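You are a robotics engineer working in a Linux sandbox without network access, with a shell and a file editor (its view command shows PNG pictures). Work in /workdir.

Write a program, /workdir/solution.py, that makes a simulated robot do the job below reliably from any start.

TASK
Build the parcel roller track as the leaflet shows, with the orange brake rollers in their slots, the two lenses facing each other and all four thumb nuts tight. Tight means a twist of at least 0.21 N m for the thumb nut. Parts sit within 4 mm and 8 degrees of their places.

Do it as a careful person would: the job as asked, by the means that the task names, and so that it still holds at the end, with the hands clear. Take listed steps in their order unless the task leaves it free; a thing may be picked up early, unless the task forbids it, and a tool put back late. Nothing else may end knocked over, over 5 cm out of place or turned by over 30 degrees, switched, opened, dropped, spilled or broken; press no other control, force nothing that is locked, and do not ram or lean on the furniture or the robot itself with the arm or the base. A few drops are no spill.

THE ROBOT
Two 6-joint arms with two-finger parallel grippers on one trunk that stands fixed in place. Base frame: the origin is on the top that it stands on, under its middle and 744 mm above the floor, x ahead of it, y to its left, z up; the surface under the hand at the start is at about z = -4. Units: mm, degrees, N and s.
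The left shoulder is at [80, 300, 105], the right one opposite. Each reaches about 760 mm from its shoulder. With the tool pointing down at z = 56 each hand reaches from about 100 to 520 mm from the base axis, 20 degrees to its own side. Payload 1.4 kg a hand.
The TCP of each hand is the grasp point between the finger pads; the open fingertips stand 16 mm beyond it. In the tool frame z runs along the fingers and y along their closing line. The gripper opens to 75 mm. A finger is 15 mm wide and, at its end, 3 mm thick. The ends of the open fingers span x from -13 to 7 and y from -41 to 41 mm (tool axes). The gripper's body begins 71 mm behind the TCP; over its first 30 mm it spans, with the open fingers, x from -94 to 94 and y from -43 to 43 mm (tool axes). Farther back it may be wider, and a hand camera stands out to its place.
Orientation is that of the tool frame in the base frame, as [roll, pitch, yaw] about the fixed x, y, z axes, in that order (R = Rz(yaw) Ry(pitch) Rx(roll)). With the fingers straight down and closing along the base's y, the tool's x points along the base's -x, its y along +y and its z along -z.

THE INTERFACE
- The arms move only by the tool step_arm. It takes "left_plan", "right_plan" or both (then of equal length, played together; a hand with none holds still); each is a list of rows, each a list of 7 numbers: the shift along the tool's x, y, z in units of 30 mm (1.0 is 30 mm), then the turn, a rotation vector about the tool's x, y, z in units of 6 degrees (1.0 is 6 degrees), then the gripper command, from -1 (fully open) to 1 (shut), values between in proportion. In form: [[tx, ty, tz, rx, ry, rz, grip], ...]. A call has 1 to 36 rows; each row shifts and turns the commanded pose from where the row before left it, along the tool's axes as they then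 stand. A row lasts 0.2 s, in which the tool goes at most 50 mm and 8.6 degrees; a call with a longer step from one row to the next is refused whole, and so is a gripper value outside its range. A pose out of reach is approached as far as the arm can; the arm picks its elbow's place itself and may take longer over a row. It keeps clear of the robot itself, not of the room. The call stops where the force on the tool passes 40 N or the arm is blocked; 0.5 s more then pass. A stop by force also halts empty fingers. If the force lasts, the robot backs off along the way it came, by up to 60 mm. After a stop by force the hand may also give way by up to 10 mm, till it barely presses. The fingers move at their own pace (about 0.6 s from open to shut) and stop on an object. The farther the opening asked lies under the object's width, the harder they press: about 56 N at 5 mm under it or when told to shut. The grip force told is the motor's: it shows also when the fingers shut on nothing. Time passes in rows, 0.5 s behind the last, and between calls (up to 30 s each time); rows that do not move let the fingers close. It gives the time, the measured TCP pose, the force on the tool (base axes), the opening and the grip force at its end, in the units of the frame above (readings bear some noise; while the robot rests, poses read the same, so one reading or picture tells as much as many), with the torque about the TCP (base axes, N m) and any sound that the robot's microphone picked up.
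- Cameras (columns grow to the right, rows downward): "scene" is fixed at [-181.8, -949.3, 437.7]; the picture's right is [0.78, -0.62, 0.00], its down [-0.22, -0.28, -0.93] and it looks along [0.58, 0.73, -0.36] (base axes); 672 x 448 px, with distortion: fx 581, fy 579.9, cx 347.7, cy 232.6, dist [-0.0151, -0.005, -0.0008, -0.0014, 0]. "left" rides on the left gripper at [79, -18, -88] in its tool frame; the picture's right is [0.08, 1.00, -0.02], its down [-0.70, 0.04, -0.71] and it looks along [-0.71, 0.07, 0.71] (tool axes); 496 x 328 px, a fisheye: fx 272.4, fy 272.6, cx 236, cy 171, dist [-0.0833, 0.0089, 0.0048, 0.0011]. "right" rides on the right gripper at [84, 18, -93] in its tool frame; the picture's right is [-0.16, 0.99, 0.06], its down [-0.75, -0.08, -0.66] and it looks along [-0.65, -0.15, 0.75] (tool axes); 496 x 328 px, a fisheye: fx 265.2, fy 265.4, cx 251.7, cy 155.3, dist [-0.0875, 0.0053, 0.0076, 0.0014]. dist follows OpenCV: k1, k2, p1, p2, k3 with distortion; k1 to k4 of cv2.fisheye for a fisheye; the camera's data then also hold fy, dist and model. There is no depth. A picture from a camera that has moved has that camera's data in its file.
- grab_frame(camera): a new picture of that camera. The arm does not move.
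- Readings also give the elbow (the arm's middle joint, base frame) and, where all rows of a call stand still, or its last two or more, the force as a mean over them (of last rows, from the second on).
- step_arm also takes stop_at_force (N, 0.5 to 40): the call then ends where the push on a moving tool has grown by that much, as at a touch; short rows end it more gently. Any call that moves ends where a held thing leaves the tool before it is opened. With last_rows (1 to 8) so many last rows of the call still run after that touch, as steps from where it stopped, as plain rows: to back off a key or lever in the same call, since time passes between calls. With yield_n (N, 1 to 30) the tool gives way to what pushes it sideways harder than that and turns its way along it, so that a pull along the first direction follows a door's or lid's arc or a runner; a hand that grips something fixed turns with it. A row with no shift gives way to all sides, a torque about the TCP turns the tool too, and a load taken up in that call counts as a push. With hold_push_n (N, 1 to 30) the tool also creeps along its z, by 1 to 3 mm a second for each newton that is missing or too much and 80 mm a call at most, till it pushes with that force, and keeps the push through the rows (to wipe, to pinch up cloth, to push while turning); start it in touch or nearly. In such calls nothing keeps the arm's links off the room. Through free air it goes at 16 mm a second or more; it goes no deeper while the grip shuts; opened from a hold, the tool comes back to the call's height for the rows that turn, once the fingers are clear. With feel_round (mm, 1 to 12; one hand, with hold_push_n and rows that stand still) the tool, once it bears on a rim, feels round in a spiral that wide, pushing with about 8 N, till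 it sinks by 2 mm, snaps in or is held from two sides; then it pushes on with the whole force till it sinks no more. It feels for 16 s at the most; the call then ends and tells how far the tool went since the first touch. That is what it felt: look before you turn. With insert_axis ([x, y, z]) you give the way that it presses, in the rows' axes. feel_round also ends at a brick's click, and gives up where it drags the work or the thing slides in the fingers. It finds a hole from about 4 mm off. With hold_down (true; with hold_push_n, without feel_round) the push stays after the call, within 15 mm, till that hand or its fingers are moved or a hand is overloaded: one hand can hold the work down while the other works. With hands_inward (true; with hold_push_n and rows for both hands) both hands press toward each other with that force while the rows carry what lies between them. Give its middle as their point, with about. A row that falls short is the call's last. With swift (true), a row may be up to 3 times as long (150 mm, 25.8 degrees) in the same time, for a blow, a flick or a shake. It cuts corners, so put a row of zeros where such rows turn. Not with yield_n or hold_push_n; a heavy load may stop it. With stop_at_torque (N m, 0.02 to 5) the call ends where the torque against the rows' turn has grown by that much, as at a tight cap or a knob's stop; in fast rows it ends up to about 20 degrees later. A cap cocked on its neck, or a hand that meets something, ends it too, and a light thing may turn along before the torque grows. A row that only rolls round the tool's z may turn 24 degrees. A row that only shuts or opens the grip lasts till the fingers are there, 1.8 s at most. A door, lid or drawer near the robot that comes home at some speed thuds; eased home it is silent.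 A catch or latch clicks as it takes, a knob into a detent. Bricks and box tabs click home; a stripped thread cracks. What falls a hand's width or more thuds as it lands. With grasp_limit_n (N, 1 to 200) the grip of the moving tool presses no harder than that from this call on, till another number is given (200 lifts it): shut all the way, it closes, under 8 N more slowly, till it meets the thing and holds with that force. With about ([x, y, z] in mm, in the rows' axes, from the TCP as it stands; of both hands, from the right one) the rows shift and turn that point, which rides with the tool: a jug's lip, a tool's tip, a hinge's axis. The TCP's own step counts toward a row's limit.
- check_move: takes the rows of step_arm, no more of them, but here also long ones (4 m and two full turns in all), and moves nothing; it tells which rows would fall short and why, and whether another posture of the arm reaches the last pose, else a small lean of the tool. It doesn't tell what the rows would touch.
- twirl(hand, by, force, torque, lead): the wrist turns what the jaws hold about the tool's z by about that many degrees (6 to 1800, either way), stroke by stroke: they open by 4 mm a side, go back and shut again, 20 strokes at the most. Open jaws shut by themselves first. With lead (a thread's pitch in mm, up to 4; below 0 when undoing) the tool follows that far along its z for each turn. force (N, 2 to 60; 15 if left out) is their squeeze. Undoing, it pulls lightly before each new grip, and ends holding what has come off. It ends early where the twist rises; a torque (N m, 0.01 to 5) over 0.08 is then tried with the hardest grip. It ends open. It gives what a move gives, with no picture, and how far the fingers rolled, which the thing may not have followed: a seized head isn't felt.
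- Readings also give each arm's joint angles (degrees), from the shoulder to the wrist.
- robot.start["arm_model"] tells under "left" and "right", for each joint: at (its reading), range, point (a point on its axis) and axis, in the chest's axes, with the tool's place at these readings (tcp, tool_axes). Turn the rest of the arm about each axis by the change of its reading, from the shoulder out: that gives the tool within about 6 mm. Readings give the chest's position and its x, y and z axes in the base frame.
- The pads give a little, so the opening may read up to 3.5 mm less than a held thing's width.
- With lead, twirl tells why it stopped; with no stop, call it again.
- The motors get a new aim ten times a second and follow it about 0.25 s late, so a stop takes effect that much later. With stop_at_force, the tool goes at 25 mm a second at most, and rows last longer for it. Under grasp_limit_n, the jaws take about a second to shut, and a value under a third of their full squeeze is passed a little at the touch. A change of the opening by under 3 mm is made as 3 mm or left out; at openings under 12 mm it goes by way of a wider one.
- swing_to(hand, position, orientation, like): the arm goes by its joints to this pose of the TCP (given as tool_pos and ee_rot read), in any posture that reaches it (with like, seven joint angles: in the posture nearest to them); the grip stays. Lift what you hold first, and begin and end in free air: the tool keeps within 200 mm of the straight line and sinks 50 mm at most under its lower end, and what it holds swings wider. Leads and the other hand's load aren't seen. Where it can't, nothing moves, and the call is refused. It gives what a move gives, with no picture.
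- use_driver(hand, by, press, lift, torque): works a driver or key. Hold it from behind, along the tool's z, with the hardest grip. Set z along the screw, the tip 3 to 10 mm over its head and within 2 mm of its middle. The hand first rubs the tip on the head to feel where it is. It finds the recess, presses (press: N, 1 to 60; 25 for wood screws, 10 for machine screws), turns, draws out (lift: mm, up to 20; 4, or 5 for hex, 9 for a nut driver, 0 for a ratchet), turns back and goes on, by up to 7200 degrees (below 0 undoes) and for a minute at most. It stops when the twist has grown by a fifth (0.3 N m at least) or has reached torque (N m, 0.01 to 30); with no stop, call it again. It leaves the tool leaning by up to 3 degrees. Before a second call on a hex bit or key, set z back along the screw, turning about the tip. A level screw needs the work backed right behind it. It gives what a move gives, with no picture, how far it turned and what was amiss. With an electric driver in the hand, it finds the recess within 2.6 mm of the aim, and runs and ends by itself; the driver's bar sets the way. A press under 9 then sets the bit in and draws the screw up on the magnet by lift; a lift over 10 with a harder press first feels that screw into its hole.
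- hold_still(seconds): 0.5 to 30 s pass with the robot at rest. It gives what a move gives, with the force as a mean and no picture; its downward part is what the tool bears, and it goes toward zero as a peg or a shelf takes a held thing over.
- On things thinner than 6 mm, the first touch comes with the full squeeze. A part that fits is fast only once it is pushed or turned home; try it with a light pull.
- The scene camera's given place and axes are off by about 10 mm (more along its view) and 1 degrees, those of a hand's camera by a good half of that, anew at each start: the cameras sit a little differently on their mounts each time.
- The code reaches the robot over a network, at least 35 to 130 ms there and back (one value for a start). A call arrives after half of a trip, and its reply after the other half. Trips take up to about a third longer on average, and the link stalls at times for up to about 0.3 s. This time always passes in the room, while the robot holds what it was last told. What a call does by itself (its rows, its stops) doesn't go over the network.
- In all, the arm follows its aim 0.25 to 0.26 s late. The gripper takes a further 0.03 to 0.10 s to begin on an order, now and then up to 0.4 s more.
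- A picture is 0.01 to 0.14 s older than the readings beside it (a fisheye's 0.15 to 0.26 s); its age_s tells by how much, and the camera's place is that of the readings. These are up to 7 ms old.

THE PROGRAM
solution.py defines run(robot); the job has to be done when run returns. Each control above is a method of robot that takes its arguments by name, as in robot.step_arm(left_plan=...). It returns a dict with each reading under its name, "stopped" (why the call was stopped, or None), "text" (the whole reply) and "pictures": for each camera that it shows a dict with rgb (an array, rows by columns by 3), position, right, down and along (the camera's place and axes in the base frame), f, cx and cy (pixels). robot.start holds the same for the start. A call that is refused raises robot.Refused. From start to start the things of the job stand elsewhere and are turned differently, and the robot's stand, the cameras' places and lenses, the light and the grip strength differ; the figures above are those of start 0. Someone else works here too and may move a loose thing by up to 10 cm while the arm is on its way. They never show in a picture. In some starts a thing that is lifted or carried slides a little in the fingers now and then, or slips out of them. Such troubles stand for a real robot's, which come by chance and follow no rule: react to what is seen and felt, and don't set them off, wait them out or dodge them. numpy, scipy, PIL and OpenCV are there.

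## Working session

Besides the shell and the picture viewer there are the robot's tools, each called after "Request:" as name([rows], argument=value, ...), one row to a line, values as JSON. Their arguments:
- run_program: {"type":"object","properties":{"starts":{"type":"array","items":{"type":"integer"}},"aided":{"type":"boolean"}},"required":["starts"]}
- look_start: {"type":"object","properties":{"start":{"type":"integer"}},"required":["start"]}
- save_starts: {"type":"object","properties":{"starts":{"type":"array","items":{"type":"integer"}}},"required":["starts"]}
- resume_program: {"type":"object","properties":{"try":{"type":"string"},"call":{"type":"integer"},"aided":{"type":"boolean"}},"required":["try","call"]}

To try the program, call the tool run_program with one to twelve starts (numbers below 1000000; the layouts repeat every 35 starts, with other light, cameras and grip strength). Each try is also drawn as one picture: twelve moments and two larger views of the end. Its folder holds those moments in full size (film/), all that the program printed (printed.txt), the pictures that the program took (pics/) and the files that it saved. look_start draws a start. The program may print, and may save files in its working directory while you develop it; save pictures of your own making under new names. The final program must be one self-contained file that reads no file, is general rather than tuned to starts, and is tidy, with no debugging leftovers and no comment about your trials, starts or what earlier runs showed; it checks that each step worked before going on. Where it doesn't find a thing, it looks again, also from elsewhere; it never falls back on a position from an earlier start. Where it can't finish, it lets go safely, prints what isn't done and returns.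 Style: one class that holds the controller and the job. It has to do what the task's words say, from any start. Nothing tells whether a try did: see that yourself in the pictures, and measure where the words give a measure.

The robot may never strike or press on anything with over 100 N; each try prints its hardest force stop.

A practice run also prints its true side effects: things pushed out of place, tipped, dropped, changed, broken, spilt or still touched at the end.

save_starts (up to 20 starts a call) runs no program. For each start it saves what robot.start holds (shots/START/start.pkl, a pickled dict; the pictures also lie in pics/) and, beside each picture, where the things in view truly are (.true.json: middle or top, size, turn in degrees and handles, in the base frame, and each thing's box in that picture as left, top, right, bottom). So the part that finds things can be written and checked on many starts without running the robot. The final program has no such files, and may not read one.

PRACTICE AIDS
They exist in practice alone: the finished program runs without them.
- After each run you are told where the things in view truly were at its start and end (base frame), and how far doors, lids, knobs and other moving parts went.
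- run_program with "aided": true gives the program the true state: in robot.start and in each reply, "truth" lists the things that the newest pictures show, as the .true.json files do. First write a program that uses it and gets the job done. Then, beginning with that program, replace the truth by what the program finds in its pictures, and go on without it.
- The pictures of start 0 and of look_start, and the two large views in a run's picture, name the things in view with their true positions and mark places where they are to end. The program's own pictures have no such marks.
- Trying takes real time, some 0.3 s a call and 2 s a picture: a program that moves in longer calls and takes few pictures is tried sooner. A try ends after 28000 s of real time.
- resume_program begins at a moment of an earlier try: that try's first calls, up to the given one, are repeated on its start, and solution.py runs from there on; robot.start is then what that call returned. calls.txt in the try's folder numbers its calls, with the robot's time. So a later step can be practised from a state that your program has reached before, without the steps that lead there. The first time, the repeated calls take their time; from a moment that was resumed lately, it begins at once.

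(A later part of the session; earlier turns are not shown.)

```bash
cd /workdir; cat src/20_vision.py
```

```text
    # ---- Pictures

    @staticmethod
    def camera_pose(picture):
        axes = np.column_stack([picture["right"], picture["down"], picture["along"]])
        return pose(picture["position"], Rotation.from_matrix(axes).as_matrix())

    @staticmethod
    def lens_of(picture):
        angles = np.linspace(0, np.pi, 1000)
        powers = np.minimum(angles, 1.4)[:, None] ** np.array([2, 4, 6, 8])
        return Record(angles=angles, radii=angles * (1 + powers @ np.asarray(picture["dist"])[:4]),
                      focal=np.array([picture["f"], picture["fy"]]), centre=np.array([picture["cx"], picture["cy"]]))

    @staticmethod
    def project(lens, points):
        """Pixels of points given in the camera's frame."""
        off_axis = np.hypot(points[..., 0], points[..., 1]) + 1e-9
        radius = np.interp(np.arctan2(off_axis, points[..., 2]), lens.angles, lens.radii)
        return lens.centre + lens.focal * points[..., :2] * (radius / off_axis)[..., None]

    @staticmethod
    def rays(lens, pixels):
        flat = (pixels - lens.centre) / lens.focal
        angle = np.interp(np.linalg.norm(flat, axis=-1), lens.radii, lens.angles)[..., None]
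        return np.concatenate([unit(flat) * np.sin(angle), np.cos(angle)], -1)

    @staticmethod
    def sample(image, pixels):
        pixels = pixels.astype(np.float32)
        return cv2.remap(image, pixels, None, cv2.INTER_LINEAR)

    def develop(self, hand, picture):
        """Balances a picture's colours and maps how well each pixel fits each of the kit's colours."""
        raw = picture["rgb"].astype(np.float32)
        lens = self.lens_of(picture)
        rows, columns = np.indices(raw.shape[:2])
        radius = np.hypot(columns - lens.centre[0], rows - lens.centre[1]).astype(int)
        ring = np.bincount(radius.ravel(), raw.mean(2).ravel()) / np.maximum(np.bincount(radius.ravel()), 1)
        valid = radius < np.flatnonzero(ring > 14).max() - 3
        valid[[0, -1]] = valid[:, [0, -1]] = False
        some = cv2.blur(raw, (3, 3))[valid][::23] + 1
        cast = np.median(some / some.mean(1, keepdims=True), 0)
        rgb = raw * (80 / cast / max(np.median(some.mean(1)), 25)).astype(np.float32)
        soft = cv2.GaussianBlur(rgb, (0, 0), 0.8)
        hue, saturation, value = cv2.split(cv2.cvtColor(soft, cv2.COLOR_RGB2HSV))
        vivid = np.clip((saturation * value / (value + 12) - 0.2) / 0.16, 0, 1)
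        widths = {"red": 15, "orange": 17, "yellow": 20, "green": 45, "blue": 30}
        colours = [vivid * np.clip(2.5 - 2.5 * np.abs(wrap(hue - HUES[tone])) / widths[tone], 0, 1) for tone in HUES]
        light = np.log(soft.mean(2) + 10)
        relief = np.clip(light - cv2.medianBlur((36 * light).astype(np.uint8), 71) / np.float32(36), -0.7, 0.7) * (1 - vivid)
        layers = {tone: colour * np.minimum(saturation * value / 70, 1) for tone, colour in zip(HUES, colours)}
        return Record(hand=hand, lens=lens, rgb=rgb, valid=valid.astype(np.float32), colours=colours, vivid=vivid, light=light,
                      chroma=saturation * value,                      layers=dict(layers, light=light, bright=relief, dark=-relief), stance=self.stance())

    # ---- Fitting models to pictures

    def scenery(self):
        """Everything that is known, each with its pose."""
        things = [(part, self.where(part)) for part in self.parts]
        things += [(thing, pose([0, 0, self.bench])) for thing in self.furniture]
        for hand, arm in self.arm.items():
            frames = self.stand(hand) @ np.array(self.links(hand, self.posture(hand)) + [pose(arm.foot)])
            things += [(arm.fingers, frames[6])] + [(body, frames[min(link, 6)]) for link, body in arm.hull.items()]
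        return things

    def stage(self, shot):
        """Everything that may show in a picture, each with its pose in the camera's frame."""
        back = inverse(self.where(self.arm[shot.hand].camera))
        return [(thing, back @ frame) for thing, frame in self.scenery() if thing is not self.arm[shot.hand].hull[7]]

    def cast(self, stage, rays):
        """What each ray from the camera meets first: its distance, the thing, the face and the face's tone and normal."""
        hits = Record(depth=np.full(len(rays), np.inf), thing=np.full(len(rays), -1), face=np.zeros(len(rays), int),
                      tone=np.full(len(rays), TONES.index("bench")), normal=np.zeros((len(rays), 3)))
        for number, (thing, frame) in enumerate(stage):
            shape, scale = thing.mesh, self.scale_of(thing)
            eye, local = -frame[:3, 3] @ frame[:3, :3] / scale, rays @ frame[:3, :3] + 1e-9
            low, high = (shape.low - eye) / local, (shape.high - eye) / local
            near = np.flatnonzero(np.maximum(np.minimum(low, high).max(1), 0) < np.maximum(low, high).min(1))
            if not len(near):
                continue
            rate = local[near] @ shape.planes[:, :3].T + 1e-12
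            reach = -(shape.planes[:, :3] @ eye + shape.planes[:, 3]) / rate
            entries = np.where(rate < 0, reach, -np.inf)
            entry = np.maximum.reduceat(entries, shape.starts, axis=1)
            leave = np.minimum.reduceat(np.where(rate > 0, reach, np.inf), shape.starts, axis=1)
            entry = np.where((entry < leave) & (entry > 0), entry, np.inf)
            depth, solid = entry.min(1), entry.argmin(1)
            first = depth * scale < hits.depth[near]
            face, near = np.where(shape.owners == solid[:, None], entries, -np.inf).argmax(1)[first], near[first]
            hits.depth[near], hits.thing[near], hits.face[near] = depth[first] * scale, number, face
            hits.tone[near], hits.normal[near] = shape.tones[face], shape.planes[face, :3] @ frame[:3, :3].T
        return hits

    def outline(self, shot, thing, stage):
        """Points on the edges of a thing that should show in a picture, with what should lie on either side."""
        number = [other is thing for other, _ in stage].index(True)
        frame, shape, scale, lens = stage[number][1], thing.mesh, self.scale_of(thing), shot.lens
        eye = -frame[:3, 3] @ frame[:3, :3] / scale
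        facing = (shape.planes[:, :3] @ eye + shape.planes[:, 3] > 0)[shape.edges[:, 2:]]
        chosen = (facing[:, 0] != facing[:, 1]) | (facing.all(1) & shape.sharp)
        edges, crease = shape.edges[chosen], facing.all(1)[chosen]
        start, end = (apply(frame, shape.corners[edges[:, k]] * scale) for k in (0, 1))
        lengths = np.linalg.norm(unit(start) - unit(end), axis=1) * lens.focal[0] + 1e-6
        total = np.cumsum(lengths)
        marks = np.arange(1, total[-1], np.clip(total[-1] / 350, 2.5, 6))
        which = np.searchsorted(total, marks)
        points = end[which] + (start - end)[which] * ((total[which] - marks) / lengths[which])[:, None]
        pixels = self.project(lens, points)
        shown = np.flatnonzero(self.sample(shot.valid, pixels[None])[0] > 0.99) if len(pixels) else []
        if len(shown) < 8:
            return None
        which, points, pixels = which[shown], points[shown], pixels[shown]
        along = unit(self.project(lens, points + 0.1 * unit(end - start)[which]) - pixels)
        normals = along[:, ::-1] * (1, -1)
        count, depth = len(points), np.linalg.norm(points, axis=1)
        hits = self.cast(stage, np.vstack([self.rays(lens, pixels - 1.8 * normals), self.rays(lens, pixels + 1.8 * normals),
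                                           unit(points)]))
        depths, tones, faces = (array.reshape(3, count) for array in (hits.depth, hits.tone, hits.face))
        own = hits.thing.reshape(3, count) == number
        own &= shape.owners[np.where(own, faces, 0)] == shape.owners[edges[which, 2]]
        up = self.where(self.arm[shot.hand].camera)[2, :3]
        surface = np.where((hits.thing < 0)[:, None], up, hits.normal).reshape(3, count, 3)
        folded = (tones[0] == tones[1]) & ((surface[0] * surface[1]).sum(1) < 0.3)
        keep = (depths[2] > depth - 0.8) & (depths[:2].min(0) > 0.95 * depth - 3) & own[:2].any(0)
        keep &= np.where(crease[which], folded & own[:2].all(0), (tones[0] != tones[1]) | folded)
        keep &= (tones[:2] != TONES.index("arm")).all(0)
        if keep.sum() < 8:
            return None
        shade = np.log(np.array([SHADES[tone] for tone in TONES])[tones] * (0.7 + 0.3 * surface @ up))
        flip = ~own[0]
        sign = np.where(flip, -1, 1)
        return Record(frame=frame, points=points[keep], pixels=pixels[keep], normals=(normals * sign[:, None])[keep],
                      inner=np.where(flip, tones[1], tones[0])[keep], outer=np.where(flip, tones[0], tones[1])[keep],
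                      contrast=((shade[0] - shade[1]) * sign)[keep], edges=edges[which][keep])

    def edge_scores(self, shot, line, pixels, gap):
        """How much the picture looks like the expected edges (rows) at trial places (columns), from 0 to 1."""
        inside, outside = pixels - gap * line.normals[:, None], pixels + gap * line.normals[:, None]
        step = self.sample(shot.light, inside) - self.sample(shot.light, outside)
        trust = np.clip(line.contrast / 0.6, -1, 1)[:, None]
        step = np.maximum(step * np.minimum(1, 1 + trust), -step * np.minimum(1, 1 - trust))
        scores = np.maximum(step ** 2 / (step ** 2 + 0.02), 0.7 * self.sample(shot.vivid, outside))
        scores *= 1 - self.sample(shot.vivid, inside)
        for tone, colour in enumerate(shot.colours):
            rows = np.flatnonzero(line.inner == tone)
            if len(rows):
                within, beyond = self.sample(colour, inside[rows]), self.sample(colour, outside[rows])
                fold = within * beyond * step[rows] ** 2 / (step[rows] ** 2 + 0.02)
                strong, weak = (self.sample(shot.chroma, at[rows]) for at in (inside, outside))
                beyond *= np.clip(3 * weak / (strong + 1) - 1.3, 0, 1)
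                scores[rows] = np.where((line.outer[rows] == tone)[:, None], fold, within * (1 - beyond))
        return scores * (self.sample(shot.valid, outside) > 0.99)

    def pixel_slopes(self, shot, thing, line):
        """How each outline point moves in the picture with the thing's shift, turn (camera's axes) and size."""
        lever = line.points - line.frame[:3, 3]
        moves = np.concatenate([np.broadcast_to(np.eye(3), (len(lever), 3, 3)),
                                np.radians(np.cross(np.eye(3), line.points[:, None])),
                                lever[:, None] / self.size], 1)
        return (self.project(shot.lens, line.points[:, None] + 1e-3 * moves) - line.pixels[:, None]) / 1e-3

    def seen_slopes(self, shot, thing):
        """How the thing's shift, turn and size as the camera sees them follow from the unknowns."""
        camera, camera_slopes = self.frame(self.arm[shot.hand].camera)
        return np.vstack([adjoint(inverse(camera)) @ (self.frame(thing)[1] - camera_slopes), np.eye(1, len(self.mean))])

    def search(self, shot, line, slopes, root):
        """The likeliest of many trial poses, in units of the present doubt."""
        rows = np.unique(np.linspace(0, len(slopes) - 1, 130).astype(int))
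        few = Record(**{name: getattr(line, name)[rows] for name in ("pixels", "normals", "inner", "outer", "contrast")})
        moves = np.einsum("nkc,kj->njc", slopes[rows], root)
        across = np.einsum("njc,nc->nj", moves, few.normals)
        spreads, ways = np.linalg.eigh(across.T @ across / len(rows))
        spreads = np.sqrt(np.maximum(spreads, 1e-9))
        trials = self.random.normal(size=(int(np.clip(150 * spreads[-1], 200, 1500)), 7)) * np.minimum(spreads, 1.3) @ ways.T
        trials[0] = 0
        for gap in np.clip(spreads[-1] * np.array([0.5, 0.3, 0.15, 0]), 2, 5):
            scores = self.edge_scores(shot, few, few.pixels[:, None] + trials @ moves, gap).mean(0)
            best = trials[np.argsort(0.004 * (trials ** 2).sum(1) - scores)[:15]]
            jitter = self.random.normal(size=(240, 7)) * np.minimum(0.4 * gap / spreads, 0.4) @ ways.T
            trials = np.vstack([best, np.repeat(best, 16, 0) + jitter])
        return best[0]

    def edges_near(self, shot, line):
        """The picture's edges across each outline point: their offsets in pixels and how well they fit."""
        offsets = np.arange(-6, 6.1, 0.5)
        places = line.pixels[:, None] + offsets[:, None] * line.normals[:, None]
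        along = line.normals[:, None, ::-1] * (1, -1)
        profile = sum(self.sample(shot.rgb, places + shift * along) for shift in (-1, 0, 1)) / 3
        slope = np.linalg.norm(profile[:, 4:] + profile[:, 3:-1] - profile[:, 1:-3] - profile[:, :-4], axis=2)
        before, here, after = slope[:, :-2], slope[:, 1:-1], slope[:, 2:]
        peak = (here > before) & (here >= after)
        found = offsets[3:-3] + 0.25 * peak * (after - before) / np.maximum(2 * here - before - after, 1e-6)
        strongest = cv2.dilate(here, np.ones((1, 11), np.uint8)) + 1e-6
        return found, self.edge_scores(shot, line, places[:, 3:-3], 2.0) * peak * (here / strongest) ** 2

    def match(self, shot, thing, need=0.3):
        """Fits one thing to a picture and updates the estimate. Returns the share of its outline that was found."""
        before = self.mean.copy()
        line = self.outline(shot, thing, self.stage(shot))
        if line is None:
            return None
        seen = self.seen_slopes(shot, thing)
        values, ways = np.linalg.eigh(seen @ self.cov @ seen.T)
        values = np.sqrt(np.maximum(values, 1e-12))
        root, gain = ways * values, self.cov @ seen.T @ (ways / values)
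        slopes = self.pixel_slopes(shot, thing, line)
        guess, moved = np.zeros(10), 0.0
        if np.linalg.norm(np.einsum("nkc,nc->nk", slopes, line.normals) @ root, axis=1).mean() > 1.2:
            guess[:7], moved = self.search(shot, line, slopes, root), np.inf
        for _ in range(3):
            if moved:
                self.mean = before + gain @ guess[:7]
                line = self.outline(shot, thing, self.stage(shot))
                if line is None:
                    self.mean = before
                    return None
                slopes = self.pixel_slopes(shot, thing, line)
            # The last three columns stand for blur that fattens or shifts the whole outline.
            rim = (line.inner != line.outer) * np.sign(line.contrast)
            design = np.column_stack([np.einsum("nkc,nc->nk", slopes, line.normals) @ root, 0.3 * rim, 0.15 * line.normals])
            found, fits = self.edges_near(shot, line)
            start = design[:, :7] @ guess[:7]
            found = found + start[:, None]
            noise = 0.6 ** 2 * max(1, len(found) / 70)
            for width in (2.5, 1.8, 1.3, 1.0, 0.8, 0.7, 0.7):
                votes = fits * np.exp(-0.5 * ((found - (design @ guess)[:, None]) / width) ** 2)
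                support = votes.sum(1)
                weights = support ** 2 / (support ** 2 + 0.1) / noise
                information = design.T @ (design * weights[:, None]) + np.eye(10)
                guess = np.linalg.solve(information, design.T @ (weights * (votes * found).sum(1) / (support + 1e-9)))
            moved = np.abs(design[:, :7] @ guess[:7] - start).mean()
            if moved < 1.0:
                break
        share = float(np.minimum(support * 1.5, 1).mean())
        self.report(shot, thing, line, share, guess, support)  # DEV
        if share < need or guess[:7] @ guess[:7] > 45:
            self.mean = before
            return 0.0
        self.mean = before + gain @ guess[:7]
        self.cov -= gain @ (np.eye(7) - np.linalg.inv(information)[:7, :7]) @ gain.T
        self.cov = (self.cov + self.cov.T) / 2
        if thing.kind in BLOCKS and share > 0.5:
            self.weigh_sides(shot, thing)
        return share

    def weigh_sides(self, shot, block):
        """Gathers evidence on which side of the sensor or the reflector bears the lens: there it lacks the body's colour."""
        stage, frame = self.stage(shot), inverse(self.where(self.arm[shot.hand].camera)) @ self.where(block)
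        for side in range(4):
            face = frame @ pose(turn=rot([0, 0, 90 * side]))
            points = apply(face, self.size * box([12], (-2.5, 2.5), (KIT.lens_z - 2, KIT.lens_z + 2, 14, 20)))
            pixels, depths = self.project(shot.lens, points)[None], np.linalg.norm(points, axis=1)
            breadth = -unit(points[0]) @ face[:3, 0] * 2 * KIT.lens_r * shot.lens.focal[0] / depths[0]
            if self.sample(shot.valid, pixels).min() > 0.99 and (self.cast(stage, unit(points)).depth > depths - 4).all():
                lens, body = self.sample(shot.chroma, pixels).reshape(2, 2, 2).mean((0, 2))
                block.sides[side] += np.clip(breadth / 5 - 0.8, 0, 2) * np.clip(2.6 - 4 * lens / (body + 1), -1, 1)

    def snap(self, hand):
        picture = self.robot.grab_frame(camera=hand)["pictures"][hand]
        self.read(hand, self.camera_pose(picture) @ inverse(self.arm[hand].camera.local))
        return self.develop(hand, picture)

    def look(self, hand, within=450):
        """Takes a picture and fits all that is near to it."""
        shot = self.snap(hand)
        eye = self.where(self.arm[hand].camera)[:3, 3]
        for thing in sorted(self.parts, key=lambda thing: CLEAREST_FIRST.index(thing.kind)):
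            thing.share = self.match(shot, thing) if np.linalg.norm(self.where(thing)[:3, 3] - eye) < within else None
        return shot
```

```bash
cd /workdir; cat src/50_plan.py; sed -n 195,310p src/40_survey.py
```

```text
    # ---- Choosing grips

    def grips(self, kind):
        """Ways to hold a part, as tool poses in its frame, and how awkward each is."""
        fit, grips, costs = FITS[kind], [], []
        for side, shift, tilt in product(fit.sides, fit.shifts, TILTS):
            turn = rot([0, 0, side]) @ rot([0, 180 + tilt, 0])
            grips.append(pose(self.size * np.array([shift, 0, fit.height]), turn) @ pose([0, 0, fit.depth - FINGER[0][0]]))
            costs.append((tilt / 22) ** 2 + abs(shift) / 9)
        return np.array(grips), np.array(costs)

    def variants(self, kind, taking=False):
        """Turns that leave a part the same, and their costs. When it is taken, the closing fingers may also square it a little."""
        fit, turns, costs = FITS[kind], [], []
        axis = np.array([kind in ("rail", "bar", "nut"), 0, 1.5 * (kind in BLOCKS)])
        skews = (0, -7, 7, -14, 14) if taking and axis.any() else [0]
        middle = pose([0, 0, fit.height * self.size])
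        for yaw, spin, skew in product(fit.yaws, fit.spins, skews):
            turns.append(middle @ pose(turn=rot([0, 0, yaw]) @ rot(skew * axis + [spin, 0, 0])) @ inverse(middle))
            costs.append((spin / 10) ** 2 + (skew / 6) ** 2)
        return np.array(turns), np.array(costs)

    def room(self, hand, part, tools, opening):
        """The gap that an open hand has at tool poses and on the way up from them."""
        points, lifts = self.hand_points(hand, opening), np.array([pose([0, 0, lift]) for lift in (0, 20)])
        postures = self.posture_for(hand, self.eased(hand, lifts[:, None] @ tools)).reshape(-1, 6)
        gaps = self.clearance(hand, postures, points, skip=[part], alone=True, floor=False, limit=12).reshape(2, -1).min(0)
        heights = apply(tools, points)[..., 2] - self.bench - np.interp(points[:, 2], (-60, 16), (5, 0.5))
        return np.where(heights.min(1) > 0, gaps, -1)

    def effort(self, hand, part, tools, rise, spare):
        """How near the arm comes to its limits and to other things at tool poses and above them; infinite where it can't."""
        leeway, raised = self.leeway(hand, self.posture_for(hand, tools)), self.eased(hand, pose([0, 0, rise]) @ tools)
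        leans = np.degrees(np.linalg.norm(raised[..., 2] - tools[..., 2], axis=-1))
        costs, able = np.full(leeway.shape, np.inf), (leeway > 1.5) & (self.leeway(hand, self.posture_for(hand, raised)) > 1)
        if able.any():
            gaps = self.room(hand, part, tools[able], FITS[part.kind].width * self.size + spare)
            costs[able] = 9 * np.exp(-leeway[able] / 4) + (leans[able] / 2) ** 2 + np.where(gaps > 0, 7 * np.exp(-gaps / 4), np.inf)
        return costs

    def ways(self, part, frame, rise=25.0, spare=8.0, taking=False):
        """For each hand and grip, the least cost of holding a part at a pose, and the variant of the pose that has it."""
        turns, extra = self.variants(part.kind, taking)
        tools = frame @ turns[:, None] @ self.grips(part.kind)[0]
        costs = np.array([self.effort(hand, part, tools, rise, spare) for hand in HANDS]) + extra[:, None]
        return Record(costs=costs.min(1), turns=turns[costs.argmin(1)])

    def ways_in(self, part, seat):
        return self.ways(part, self.seat_pose(seat), FITS[part.kind].entry * self.size + 10, 3)

    def transfer(self, part, seat, take, put):
        """The best hand and grip for both taking a part and putting it down."""
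        grips, awkward = self.grips(part.kind)
        costs = take.costs + put.costs + awkward
        best = np.unravel_index(costs.argmin(), costs.shape)
        return Record(part=part, seat=seat, cost=costs[best], hand=HANDS[best[0]], grip=grips[best[1]], take=take.turns[best],
                      put=put.turns[best])

    def spots(self, part):
        """Bare places on the bench, among the kit's own, where a part can be set down."""
        others = [(thing, frame) for thing, frame in self.scenery() if thing is not part]
        points = self.size * lattice(part.mesh.low, part.mesh.high, 20)
        for _ in range(3000):
            place = self.random.dirichlet(np.full(len(self.extent), 0.2)) @ self.extent
            yaw = yaw_of(self.where(self.base)) + self.random.normal(0, 8 if part.kind in ("rail", "bar") else 90)
            spot = Record(parent=None, local=pose([*place, -part.mesh.low[2] * self.size], rot([0, 0, yaw])))
            there = apply(self.seat_pose(spot), points)
            if place[0] > 110 and all(distance_to(thing.mesh, apply(inverse(frame), there) / self.scale_of(thing)).min() > 25
                                      for thing, frame in others):
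                yield spot

    def relay(self, part, take, put, limit):
        """The move to the best place for setting a part down and taking it anew; None if all cost more than a limit."""
        best = None
        for number, spot in enumerate(islice(self.spots(part), 60)):
            there = self.ways(part, self.seat_pose(spot))
            move = self.transfer(part, spot, take, there)
            cost = move.cost + self.transfer(part, None, there, put).cost
            if cost < limit:
                limit, best = cost, move
                best.total = cost  # DEV
            if best and number > 20:
                break
        return best

    def next_move(self, seats):
        """Shares out the loose parts among seats of one kind. Returns the easiest move, which may end at a relay place."""
        parts = self.loose(seats[0].kind)
        takes = [self.ways(part, self.where(part), taking=True) for part in parts]
        puts = [self.ways_in(parts[0], seat) for seat in seats]
        moves = [[self.transfer(part, seat, take, put) for seat, put in zip(seats, puts)] for part, take in zip(parts, takes)]
        costs = np.minimum([[move.cost for move in row] for row in moves], 30)
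        row, column = min(zip(*linear_sum_assignment(costs ** 2)), key=lambda pair: costs[pair])
        move = moves[row][column]
        if move.cost > 16:
            move = self.relay(move.part, takes[row], puts[column], move.cost - 6) or move
        if np.isinf(move.cost):
            raise Trouble(f"no hand can bring the {move.part.kind} to its place")
        return move

    def loose(self, kind):
        return [part for part in self.parts if part.kind == kind and part.parent is None]

    def seats(self, brake_slots):
        """Where the parts go, in the base plate's frame at size 1 and in the leaflet's order."""
        k = KIT
        rollers = [("brake" if slot in brake_slots else "roller",
                    pose([(slot - 3.5) * k.pitch, 0, k.axis], rot([0, 0, 90]))) for slot in range(8)]
        steps = [[("rail", pose([0, y, k.plate])) for y in (k.stud_y, -k.stud_y)],
                 [seat for seat in rollers if seat[0] == "roller"], [seat for seat in rollers if seat[0] == "brake"],
                 [("bar", pose([0, y, k.plate + 34])) for y in (k.stud_y, -k.stud_y)],
                 [("nut", pose([x, y, k.thread])) for x in (-k.stud_x, k.stud_x) for y in (k.stud_y, -k.stud_y)],
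                 [("reflector", pose([k.post_x, k.post_y, k.post_top - FITS["reflector"].entry], rot([0, 0, -90]))),
                  ("sensor", pose([k.post_x, -k.post_y, k.post_top - FITS["sensor"].entry], rot([0, 0, 90]))),
                  ("stop", pose([k.pocket_x, 0, k.plate], rot([0, 0, 90])))]]
        return [[Record(kind=kind, parent=self.base, local=local, part=None, done=False) for kind, local in step] for step in steps]

    def seat_pose(self, seat):
        if seat.parent is None:
            return pose([0, 0, self.bench]) @ seat.local
        return self.where(seat.parent) @ pose(self.size * seat.local[:3, 3], seat.local[:3, :3])
        apart = wood.copy()
        for part in self.parts:
            frame = self.where(part)
            wood[self.covers(part.mesh, frame, self.size, places, 35)] = False
            apart[self.covers(part.mesh, frame, self.size, places, 60)] = False
            if part.kind in RACKS:
                (x, y, z), frame[2, 3] = RACKS[part.kind], 0
                self.furnish(apply(frame, self.size * box((-x, x), (-y, y), (0, z))), "wood")
        count, labels = cv2.connectedComponents(wood.astype(np.uint8))
        along = pose(turn=rot([0, 0, yaw_of(sheet)]))
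        for label in range(1, count):
            patch = apply(inverse(along), places[labels == label])
            if apart[labels == label].sum() * CELL ** 2 > 300:
                self.furnish(apply(along, box(*zip(patch.min(0) - (22, 100, 15), patch.max(0) + (22, 0, 110)))), "wood")

    def read_leaflet(self, shots, sheet):
        """The slots that the leaflet's view from above gives to the brake rollers, counted along the arrow."""
        xs = np.arange(-200, 201, 2.0)
        strip = apply(sheet, LEAFLET.plan + LEAFLET.scale * np.dstack(np.broadcast_arrays(0, -xs, np.arange(-40, 41, 10)[:, None])))
        blue, orange = (self.gather(shots, layer, strip).mean(0) for layer in ("blue", "orange"))
        blue, orange = blue / max(blue.max(), 0.1), orange / max(orange.max(), 0.1)
        slots = (np.arange(8) - 3.5) * KIT.pitch + np.arange(-30, 31, 2)[:, None]
        slots = slots[np.interp(slots[..., None] + np.arange(-12, 13, 4), xs, blue + orange).sum((1, 2)).argmax()]
        brakes = np.flatnonzero(np.interp(slots, xs, orange - blue) > 0)
        self.say("slots", slots[0], np.interp(slots, xs, orange - blue))  # DEV
        if len(brakes) != SIGNS["brake"].count:
            raise Trouble("the leaflet can't be read")
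        return brakes

    def sweep(self):
        """Pictures of the whole bench from high above."""
        shots = []
        for hand in HANDS:
            self.rest(hand)
        for hand, side in SIDE.items():
            self.set_grip(hand, 2, wait=False)
            for posture in SWEEP * (side, 1, 1, 1, side, side):
                self.travel(hand, posture)
                shots.append(self.snap(hand))
            self.rest(hand)
        return shots

    def view(self, hands, target, distance, elevation=55, azimuth=None):
        """Looks at a point with the first of some hands that can. Returns the picture, or None."""
        for hand in hands:
            posture = self.viewpoint(hand, target, distance, elevation, azimuth)
            if posture is not None and (path := self.route(hand, posture)) is not None:
                self.travel(hand, posture, path)
                return self.look(hand)
        return None

    @staticmethod
    def nearer(point):
        return HANDS if point[1] > 0 else HANDS[::-1]

    def calibrate(self):
        """Looks at the base plate from near by, with the wrists bent many ways."""
        self.cov *= 4
        for hand, side in SIDE.items():
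            for x, distance, elevation, azimuth in CLOSE_VIEWS:
                self.view([hand], apply(self.where(self.base), [x * side, 0, 20]), distance, elevation, azimuth * side)
                self.say("calibrate", hand, self.base.share, self.mean[:2] * (100, 1), np.sqrt(np.diag(self.cov)[:2]) * (100, 1))  # DEV
            self.rest(hand)

    def survey(self):
        """Finds the parts and what stands round them, and reads the leaflet."""
        shots = self.sweep()
        self.find_base(shots)
        brake_slots = self.read_leaflet(shots, sheet := self.find_leaflets(shots))
        for kind, sign in SIGNS.items():
            if kind != "base":
                self.find(shots, kind, BENCH, sign.count)
        self.find_racks(shots, sheet)
        self.calibrate()
        self.find_racks(shots, self.find_leaflets(shots))
        self.extent = np.array([self.where(part)[:2, 3] for part in self.parts] + [arm.foot[:2] for arm in self.arm.values()])
        self.steps = self.seats(brake_slots)

    def lose(self, part):
        """Gives up a part that isn't where it was thought to be."""
        self.last_seen[part.kind] = self.where(part)[:3, 3]
        self.parts.remove(part)
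        if part.parent in HANDS:
            self.arm[part.parent].held = None
        for seat in sum(self.steps, []):
            if seat.part is part:
                seat.part, seat.done = None, False
        raise Trouble(f"the {part.kind} isn't where it should be")

    def search_for(self, kind, count):
        """Looks for missing parts: round the place where one was last seen, else all over the bench."""
        if kind in self.last_seen:
            x, y, _ = place = self.last_seen.pop(kind) * (1, 1, 0)
            self.rest(self.nearer(place)[1])
            shots = [self.view(self.nearer(place), place, 330, 70, azimuth) for azimuth in (-70, 0, 70)]
            area = [(middle - 330, middle + 330) for middle in (x, y)]
            if any(shots) and self.find([shot for shot in shots if shot], kind, area, count):
                return
        self.find(self.sweep(), kind, BENCH, count)

    def face_lens(self, block):
        """Looks round the sensor or the reflector till its lens's side is known, and turns its model that way."""
        for distance in (170, 170, 170, 230, 230, 230, 200, 200):
            second, best = np.argsort(block.sides)[-2:]
            if min(block.sides[best], 3) - block.sides[second] > 1.5 and block.sides[best] > -0.4:
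                local = block.local @ nudge(self.mean[block.delta]) @ pose(turn=rot([0, 0, 90 * best]))
                self.attach(block, block.parent, local, self.lying(block.kind, 1.0))
                block.sides = np.roll(block.sides, -best)
                return
            frame, side = self.where(block), np.argmax(block.sides + self.random.normal(0, 0.3, 4))
            middle = apply(frame, [0, 0, KIT.lens_z])
            self.view(self.nearer(middle), middle, distance, 40, yaw_of(frame) + 90 * side + 180)
            self.say("lens", side, block.share, block.sides)  # DEV
```

View /workdir/runs/022_start1/film.png

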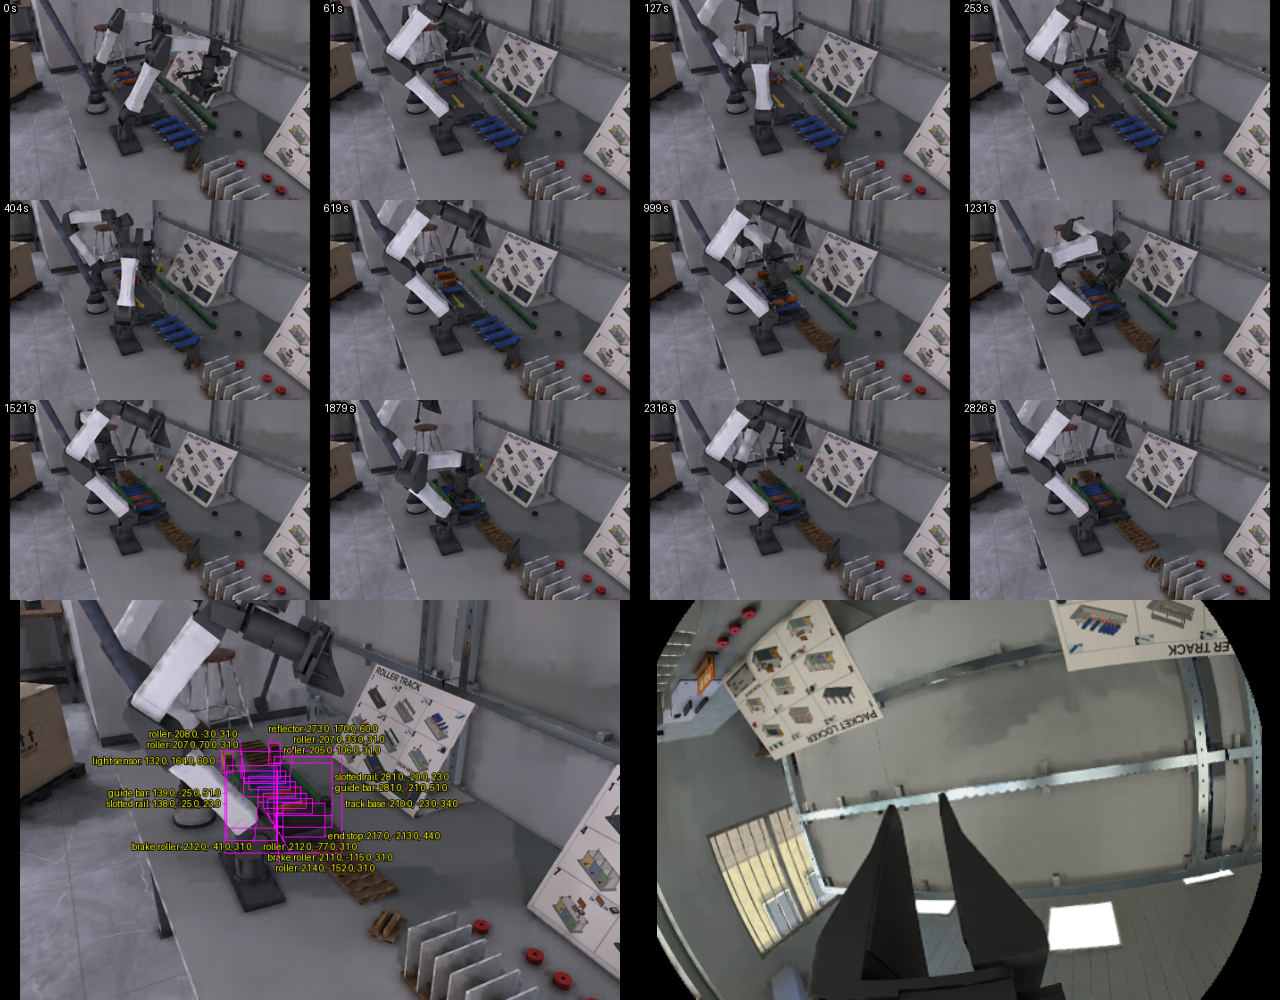

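```bash
cd /workdir; cut -c1-125 runs/022_start1/say.txt | grep -v -E "wrench|stroke|  nut|EXTRA" | sed -n 5,110p
```

```text
87 calibrate left 0.63 [101.03   0.33] [0.41 5.88]
90 calibrate left 0.61 [101.44  -3.63] [0.31 5.11]
93 calibrate left 0.64 [101.41  -2.62] [0.3  4.91]
96 calibrate left 0.56 [101.51  -2.47] [0.27 4.85]
99 calibrate left 0.62 [101.57  -2.76] [0.25 4.83]
104 calibrate right 0.65 [101.63  -2.98] [0.25 4.21]
107 calibrate right 0.63 [101.8   -3.58] [0.23 4.03]
110 calibrate right 0.49 [101.82  -3.11] [0.23 3.99]
110 calibrate right 0.49 [101.82  -3.11] [0.23 3.99]
113 calibrate right 0.59 [101.96  -3.39] [0.21 3.97]
115 leaflet [474.94  -3.13   4.35 439.95] 0.4027795
115 leaflet [ 524.6  -832.2     3.26  445.83] 0.22444718
115 == rail left 2.21 [ 0.  0. -1.] [-0.    0.   21.33] [350.94 207.19] to [  0. -69.] True t 227.1
122 at grip 0.59 [-0.11  0.68  0.38  1.06 -0.6  -0.09]
123 width 18.2 18.35
125 held 0.6 [-2.4   0.36  0.42  0.69  0.47  0.11]
128 hover [ -0.3   0.3 100.1  -0.2   0.3  98.7] sd [0.7 0.7] sh [0.65 0.66] [-2.6  0.3  0.2  0.5  0.5  0.2] [-0.3, -0.1, -3.2
130 near [ 0.1  0.4 77.7 -0.   0.4 78. ] sd [0.5 0.6] sh [0.63 0.75] [-2.7  0.2  0.1  0.6  0.5  0.1] [-0.6, -1.9, -3.8]
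133 set [ 0.4 -0.4 74.2 -0.1 -0.5 72.9] sd [0.6 0.7] sh [0.62 0.77] [-2.7  0.2 -0.   0.6  0.4  0. ] [-0.1, -1.7, -2.9]
134 in [ 0.4 -0.4 72.6 -0.1 -0.4 68.9] sd [0.7 0.7] sh [0.62 0.77] [-2.7  0.2 -0.   0.6  0.4  0. ] [0.1, -0.1, -2.5]
136 in2 [-0.7  1.6 59.9  0.2  1.7 59. ] sd [0.5 0.5] sh [0.66 0.91] [-2.9  0.1 -0.   0.5  0.3  0. ] [0.6, -1.9, -2.0]
139 down [-1.2  1.7  1.1 -0.2  1.8 -0.6] sd [0.5 0.6] sh [0.72 0.98] [-2.9  0.1  0.   0.5  0.2  0. ] [0.6, -0.6, -2.9]
142 after 0.76 [-0.34 -0.88 -0.69  0.34  0.53  0.15] [ 0.78 -2.17] base [  3.37 -24.87   0.     0.     0.    -0.02]
142 == rail right 2.19 [ 0.  0. -1.] [-0.    0.   21.39] [ 380.38 -224.86] to [ 0. 69.] True t 280.4
147 unconfirmed rail 0.0
148 unconfirmed rail 0.0
149 unconfirmed rail 0.0
149 TROUBLE the rail isn't where it should be
160 == rail right 2.21 [ 0.  0. -1.] [-0.    0.   21.34] [ 352.22 -171.95] to [ 0. 69.] True t 314.4
166 at grip 0.69 [ 0.7   0.13 -0.69 -0.01 -0.05  0.02]
167 width 18.2 18.36
169 held 0.54 [ 0.67 -0.36 -0.66 -0.08  1.55 -0.28]
172 hover [-1.3  0.8 93.9 -4.   0.7 93. ] sd [0.6 0.7] sh [0.51 0.91] [ 0.6 -0.3 -3.7 -0.3  1.3 -0.1] [-0.2, 0.3, -3.1]
174 near [ 0.1 -0.7 78.2  1.2 -0.6 76.6] sd [0.5 0.6] sh [0.54 0.9 ] [ 0.6 -0.2 -3.8 -0.3  1.3  0. ] [0.4, 1.3, -3.9]
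177 other [ 0.6  0.  75.2  0.5 -0.  80.8] sd [0.5 0.4] sh [0.6  0.55] [ 1.3 -0.2 -3.4 -0.3  0.   0.3] [-0.3, 0.9, -2.8]
179 set [ 0.   0.1 71.6 -0.3  0.1 73.4] sd [0.4 0.4] sh [0.5  0.87] [ 1.2 -0.2 -3.5 -0.4  0.1  0.3] [0.9, 0.9, -2.6]
180 in [-0.4 -0.1 69.  -0.3 -0.1 68.1] sd [0.5 0.5] sh [0.5  0.87] [ 1.2 -0.2 -3.5 -0.4  0.1  0.3] [-0.6, 0.8, -2.6]
182 in2 [-0.5 -0.1 59.3  0.6 -0.1 53.9] sd [0.4 0.5] sh [0.5  0.91] [ 0.7 -0.2 -3.7 -0.4  0.8  0.1] [0.2, 0.0, -3.2]
185 down [-0.3 -2.3  2.5  0.9 -2.3 -4.1] sd [0.5 0.5] sh [0.7 0.9] [ 0.5 -0.2 -3.5 -0.3  1.3 -0. ] [1.2, 2.3, 1.2]
187 down [-0.1 -2.3  2.5  1.  -2.3 -3.7] sd [0.4 0.5] sh [0.71 0.91] [ 0.4 -0.3 -3.4 -0.4  1.3 -0. ] [-0.5, 0.9, 0.5]
189 near [-0.3  1.2 80.2 -0.6  1.2 80. ] sd [0.5 0.6] sh [0.48 0.92] [ 0.4 -0.3 -3.5 -0.4  1.4 -0. ] [1.1, 2.2, -1.9]
192 other [ 0.6  2.  76.8 -2.1  1.8 84.3] sd [0.5 0.4] sh [0.62 0.7 ] [ 1.3 -0.2 -3.1 -0.5  0.1  0.3] [0.8, -0.9, -3.4]
195 set [ 0.9  0.2 73.6  0.7  0.2 72.6] sd [0.6 0.6] sh [0.45 0.92] [ 1.2 -0.2 -3.2 -0.6  0.1  0.4] [-0.4, 1.4, -2.3]
196 in [ 0.4 -0.3 71.9  0.2 -0.4 68.3] sd [0.7 0.7] sh [0.45 0.92] [ 1.2 -0.2 -3.2 -0.6  0.1  0.4] [0.2, 0.6, -2.9]
198 in2 [-0.2  0.3 59.7  0.1  0.3 54.6] sd [0.5 0.5] sh [0.54 0.91] [ 0.8 -0.2 -3.5 -0.5  1.   0.2] [0.5, 1.4, -2.7]
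201 down [-0.2 -1.6  3.4  0.8 -1.6 -0.9] sd [0.4 0.4] sh [0.74 0.93] [ 0.2 -0.2 -3.1 -0.4  1.4 -0.1] [0.4, 0.6, -2.6]
203 down [-0.1 -2.4  3.   1.  -2.4 -3.9] sd [0.4 0.5] sh [0.71 0.91] [ 0.1 -0.3 -3.2 -0.4  1.8 -0.1] [0.5, -0.4, -4.2]
205 near [-1.3  1.1 80.1 -0.1  1.1 80.2] sd [0.5 0.6] sh [0.51 0.92] [ 0.1 -0.3 -3.1 -0.4  1.8 -0.1] [1.4, 1.8, -1.9]
208 other [-0.7  1.5 77.9 -1.6  1.4 83.3] sd [0.6 0.5] sh [0.6  0.63] [ 0.7 -0.2 -3.2 -0.6  0.9  0.3] [0.7, 2.5, -1.5]
215 set [ 0.8  0.4 75.4 -0.1  0.3 74.3] sd [0.9 0.8] sh [0.47 0.9 ] [ 0.5 -0.1 -3.  -0.5  1.1  0.3] [2.6, 1.8, -2.0]
216 in [ 0.6  0.3 72.5 -0.3  0.2 67.9] sd [0.9 0.9] sh [0.47 0.9 ] [ 0.5 -0.1 -3.  -0.5  1.1  0.3] [1.0, 1.0, -2.6]
218 in2 [-0.3 -0.6 59.6 -0.1 -0.6 56.5] sd [0.5 0.5] sh [0.54 0.92] [ 0.2 -0.1 -3.2 -0.5  1.5  0.2] [1.8, 1.9, -2.6]
221 down [-0.3 -2.1  2.9  0.7 -2.1 -2.2] sd [0.4 0.4] sh [0.74 0.93] [-0.  -0.2 -2.9 -0.4  1.9  0.1] [0.7, 2.3, -2.8]
223 down [-0.7 -2.6  3.6  1.2 -2.6 -4.3] sd [0.3 0.4] sh [0.72 0.93] [-0.4 -0.3 -2.8 -0.4  2.4 -0.1] [-0.1, -0.5, -0.8]
225 near [-0.8  0.3 78.9 -3.1  0.2 80.5] sd [0.5 0.5] sh [0.49 0.89] [-0.3 -0.3 -2.8 -0.4  2.3 -0. ] [0.9, 1.7, -3.4]
228 other [-0.   0.9 76.5 -4.6  0.6 83.8] sd [0.5 0.4] sh [0.48 0.64] [ 0.3 -0.  -2.7 -0.5  1.3  0.4] [0.4, 0.4, -2.7]
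232 set [ 0.3  0.8 72.   0.7  0.9 73.4] sd [0.6 0.6] sh [0.49 0.93] [ 0.3 -0.  -2.8 -0.5  1.4  0.4] [1.2, 1.4, -2.2]
233 in [ 0.   0.3 70.3  0.3  0.3 69.1] sd [0.6 0.7] sh [0.49 0.93] [ 0.3 -0.  -2.8 -0.5  1.4  0.4] [0.6, 1.1, -3.2]
235 in2 [ 0.  -1.6 58.8 -0.1 -1.7 53.4] sd [0.5 0.5] sh [0.52 0.9 ] [-0.2  0.  -3.  -0.5  2.2  0.3] [0.7, 0.3, -2.5]
238 down [-0.2 -2.3  2.5  0.7 -2.3 -3.7] sd [0.4 0.4] sh [0.74 0.94] [-0.5 -0.1 -2.8 -0.4  2.8  0.1] [0.3, 1.9, -0.2]
240 down [-0.6 -2.6  3.2  1.1 -2.6 -4.1] sd [0.4 0.4] sh [0.74 0.92] [-0.7 -0.2 -2.7 -0.4  3.  -0. ] [0.1, 1.7, 0.8]
242 near [-2.  -0.8 78.8 -2.7 -0.8 78.6] sd [0.5 0.6] sh [0.51 0.91] [-0.7 -0.2 -2.6 -0.5  3.  -0.1] [-1.3, -1.5, -3.5]
245 other [-2.1 -0.8 78.9 -3.2 -0.8 78.8] sd [0.5 0.4] sh [0.3  0.69] [-0.7 -0.2 -2.7 -0.5  3.   0. ] [-0.7, -1.9, -4.3]
252 set [-1.2 -1.3 75.8 -1.4 -1.3 73.4] sd [1. 1.] sh [0.5  0.93] [-0.7 -0.2 -2.8 -0.5  3.  -0. ] [1.5, 0.8, -2.2]
253 in [-2.3 -3.3 70.7 -2.6 -3.4 67.3] sd [1.  1.1] sh [0.5  0.93] [-0.7 -0.2 -2.8 -0.5  3.  -0. ] [1.5, 1.2, 1.1]
255 in2 [-1.4 -4.5 72.3 -1.7 -4.5 65.9] sd [0.5 0.5] sh [0.48 0.94] [-0.8 -0.2 -2.7 -0.5  3.5  0. ] [0.7, 3.0, 6.6]
257 near [-1.7 -1.7 77.1 -2.1 -1.7 72.1] sd [0.5 0.6] sh [0.48 0.93] [-0.9 -0.3 -2.7 -0.5  3.6  0. ] [0.4, 1.1, -3.3]
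260 other [-0.9 -1.1 74.6 -3.1 -1.2 75.6] sd [0.5 0.4] sh [0.63 0.7 ] [-0.2 -0.1 -2.5 -0.5  2.6  0.4] [1.5, 0.9, -3.7]
264 set [-0.9  0.1 72.1  0.1  0.2 72.6] sd [0.7 0.6] sh [0.47 0.91] [-0.2 -0.1 -2.6 -0.6  2.6  0.4] [1.4, 3.0, -2.2]
265 in [-0.5 -0.1 68.7 -0.4 -0.1 65.8] sd [0.8 0.8] sh [0.47 0.91] [-0.2 -0.1 -2.6 -0.6  2.6  0.4] [0.0, 2.5, -1.8]
267 in2 [-0.4 -2.  59.  -0.1 -2.1 52.2] sd [0.4 0.5] sh [0.52 0.92] [-0.9 -0.1 -2.5 -0.6  3.5  0.2] [0.9, 1.4, -2.2]
270 down [-0.1 -2.3  2.9  0.6 -2.4 -3.7] sd [0.4 0.5] sh [0.72 0.91] [-1.1 -0.2 -2.4 -0.5  3.9  0.1] [0.4, 1.6, 0.4]
272 down [-0.4 -2.7  3.6  1.  -2.7 -4.2] sd [0.4 0.4] sh [0.75 0.92] [-1.4 -0.2 -2.3 -0.4  4.1 -0.1] [1.3, 1.9, 0.1]
272 TROUBLE the rail doesn't go in
283 == rail right 2.21 [ 0.  0. -1.] [-0.    0.   21.35] [ 343.33 -102.09] to [ 0. 69.] True t 509.8
292 at grip 0.63 [ 0.29  0.36  0.28  1.69  0.86 -0.67]
293 width 18.2 18.38
295 held 0.5 [-1.13 -0.07 -1.13 -0.29  0.7  -0.15]
298 hover [ 2.5  1.7 99.6  0.6  1.6 96. ] sd [0.6 0.7] sh [0.51 0.91] [-0.8 -0.  -1.8 -0.3  1.4 -0.1] [-0.6, -0.7, -2.3]
300 near [-0.7  0.9 76.6 -0.9  0.9 76.2] sd [0.5 0.6] sh [0.51 0.94] [-0.7 -0.2 -1.9 -0.4  1.1 -0.1] [0.9, 2.0, -2.3]
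303 other [-0.4  1.1 75.  -0.9  1.1 80.1] sd [0.4 0.5] sh [0.65 0.65] [-0.3 -0.1 -1.3 -0.3  0.2  0. ] [1.8, 1.9, -2.2]
306 set [-0.5  0.4 74.8 -0.1  0.5 72.3] sd [0.6 0.7] sh [0.46 0.9 ] [-0.3 -0.1 -1.3 -0.4  0.2  0. ] [1.1, 1.2, -2.5]
307 in [ 0.  -0.7 74.   0.4 -0.7 68.1] sd [0.7 0.8] sh [0.46 0.9 ] [-0.3 -0.1 -1.3 -0.4  0.2  0. ] [0.3, 0.1, -2.6]
309 in2 [ 0.6 -1.6 59.   0.1 -1.7 51.7] sd [0.5 0.5] sh [0.52 0.94] [-0.7 -0.1 -1.8 -0.3  1.   0.1] [0.4, 0.1, -3.6]
312 down [-0.5 -0.7  0.3  0.3 -0.7  0.7] sd [0.4 0.5] sh [0.73 0.91] [-0.8 -0.2 -1.2 -0.4  0.3  0.1] [0.2, -0.4, -4.0]
315 after 0.79 [-0.87 -0.31 -2.01  0.33 -0.18 -0.05] [-2.51 -1.51] base [  2.   -23.18   0.     0.     0.     0.09]
315 == roller left 2.18 [ 0.  0. -1.] [-0.  0. 10.] [233.81 286.53] to [-90.   0.] True t 559.0
323 at grip 0.79 [ 0.13  0.18 -0.47  0.1   0.11  0.12]
324 width 27.6 28.6
326 held 0.68 [-0.19 -0.24  0.87  0.16  0.77 -0.1 ]
329 hover [ 0.3 -0.3 42.1  0.3 -0.6 41.5] sd [0.3 0.3] sh [0.71 0.72] [-0.3 -0.4  0.9  0.1  0.8 -0.2] [-0.4, -0.5, -0.7]
331 near [ 0.2 -0.5 19.   0.2  0.5 19.4] sd [0.2 0.3] sh [0.68 0.75] [-0.1 -0.4  0.8  0.1  0.6 -0.1] [-0.4, -0.8, -0.9]
334 set [ 0.4 -0.5 14.8  0.3  0.2 14.2] sd [0.2 0.2] sh [0.67 0.75] [-0.1 -0.4  0.7 -0.   0.5 -0.1] [-0.5, 0.6, -1.1]
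335 in [ 0.2 -0.4 10.6  0.1 -0.2  8.4] sd [0.6 0.6] sh [0.67 0.75] [-0.1 -0.4  0.7 -0.   0.5 -0.1] [0.1, 1.1, -0.9]
336 in2 [-0.5 -0.7  0.5 -0.5 -0.6 -0.6] sd [0.9 0.9] sh [0.67 0.75] [-0.1 -0.4  0.7 -0.   0.5 -0.1] [0.6, 0.6, -0.5]
339 down [ 0.1 -0.1  0.3  0.1 -0.7 -0.5] sd [0.2 0.3] sh [0.67 0.74] [ 0.  -0.6  0.7  0.   0.4 -0.4] [0.0, 0.1, 2.3]
342 after 0.76 [ 2.5   0.59 -2.47  0.16  0.5   0.28] [-1.84 -3.09] base [  1.93 -22.84   0.     0.     0.     0.09]
342 == roller right 2.23 [ 0.  0. -1.] [-0.  0. 10.] [ 254.48 -390.24] to [-18.   0.] True t 610.0
351 at grip 0.85 [ 0.51  0.27 -0.03 -0.37  0.01 -0.27]
352 width 27.6 28.58
354 held 0.84 [-0.09  0.76  0.14 -0.11  0.95  0.62]
357 hover [ 0.1 -3.  38.1  0.1 -2.7 39.6] sd [0.3 0.3] sh [0.72 0.67] [ 0.2  0.5 -0.3 -0.3  0.5  0.5] [-0.9, -0.8, -1.2]
359 near [ 4.3 -1.1 21.8  4.3 -2.7 23.2] sd [0.2 0.3] sh [0.69 0.67] [ 0.4  0.5 -0.5 -0.5  0.4  0.4] [1.0, -0.1, -0.5]
367 set [ 2.   0.5 21.   2.   0.8 19.9] sd [0.8 0.8] sh [0.71 0.66] [ 0.3  0.4 -0.5 -0.8  0.3  0.5] [-0.8, -0.4, 1.8]
368 in [ 1.6  0.2 16.6  1.6  0.7 19.5] sd [1. 1.] sh [0.71 0.66] [ 0.3  0.4 -0.5 -0.8  0.3  0.5] [-1.0, -1.8, 2.4]
369 in2 [-0.8  1.5 11.9 -0.8  1.8 11.9] sd [1. 1.] sh [0.71 0.66] [ 0.3  0.4 -0.5 -0.8  0.3  0.5] [1.9, -0.3, 7.6]
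```

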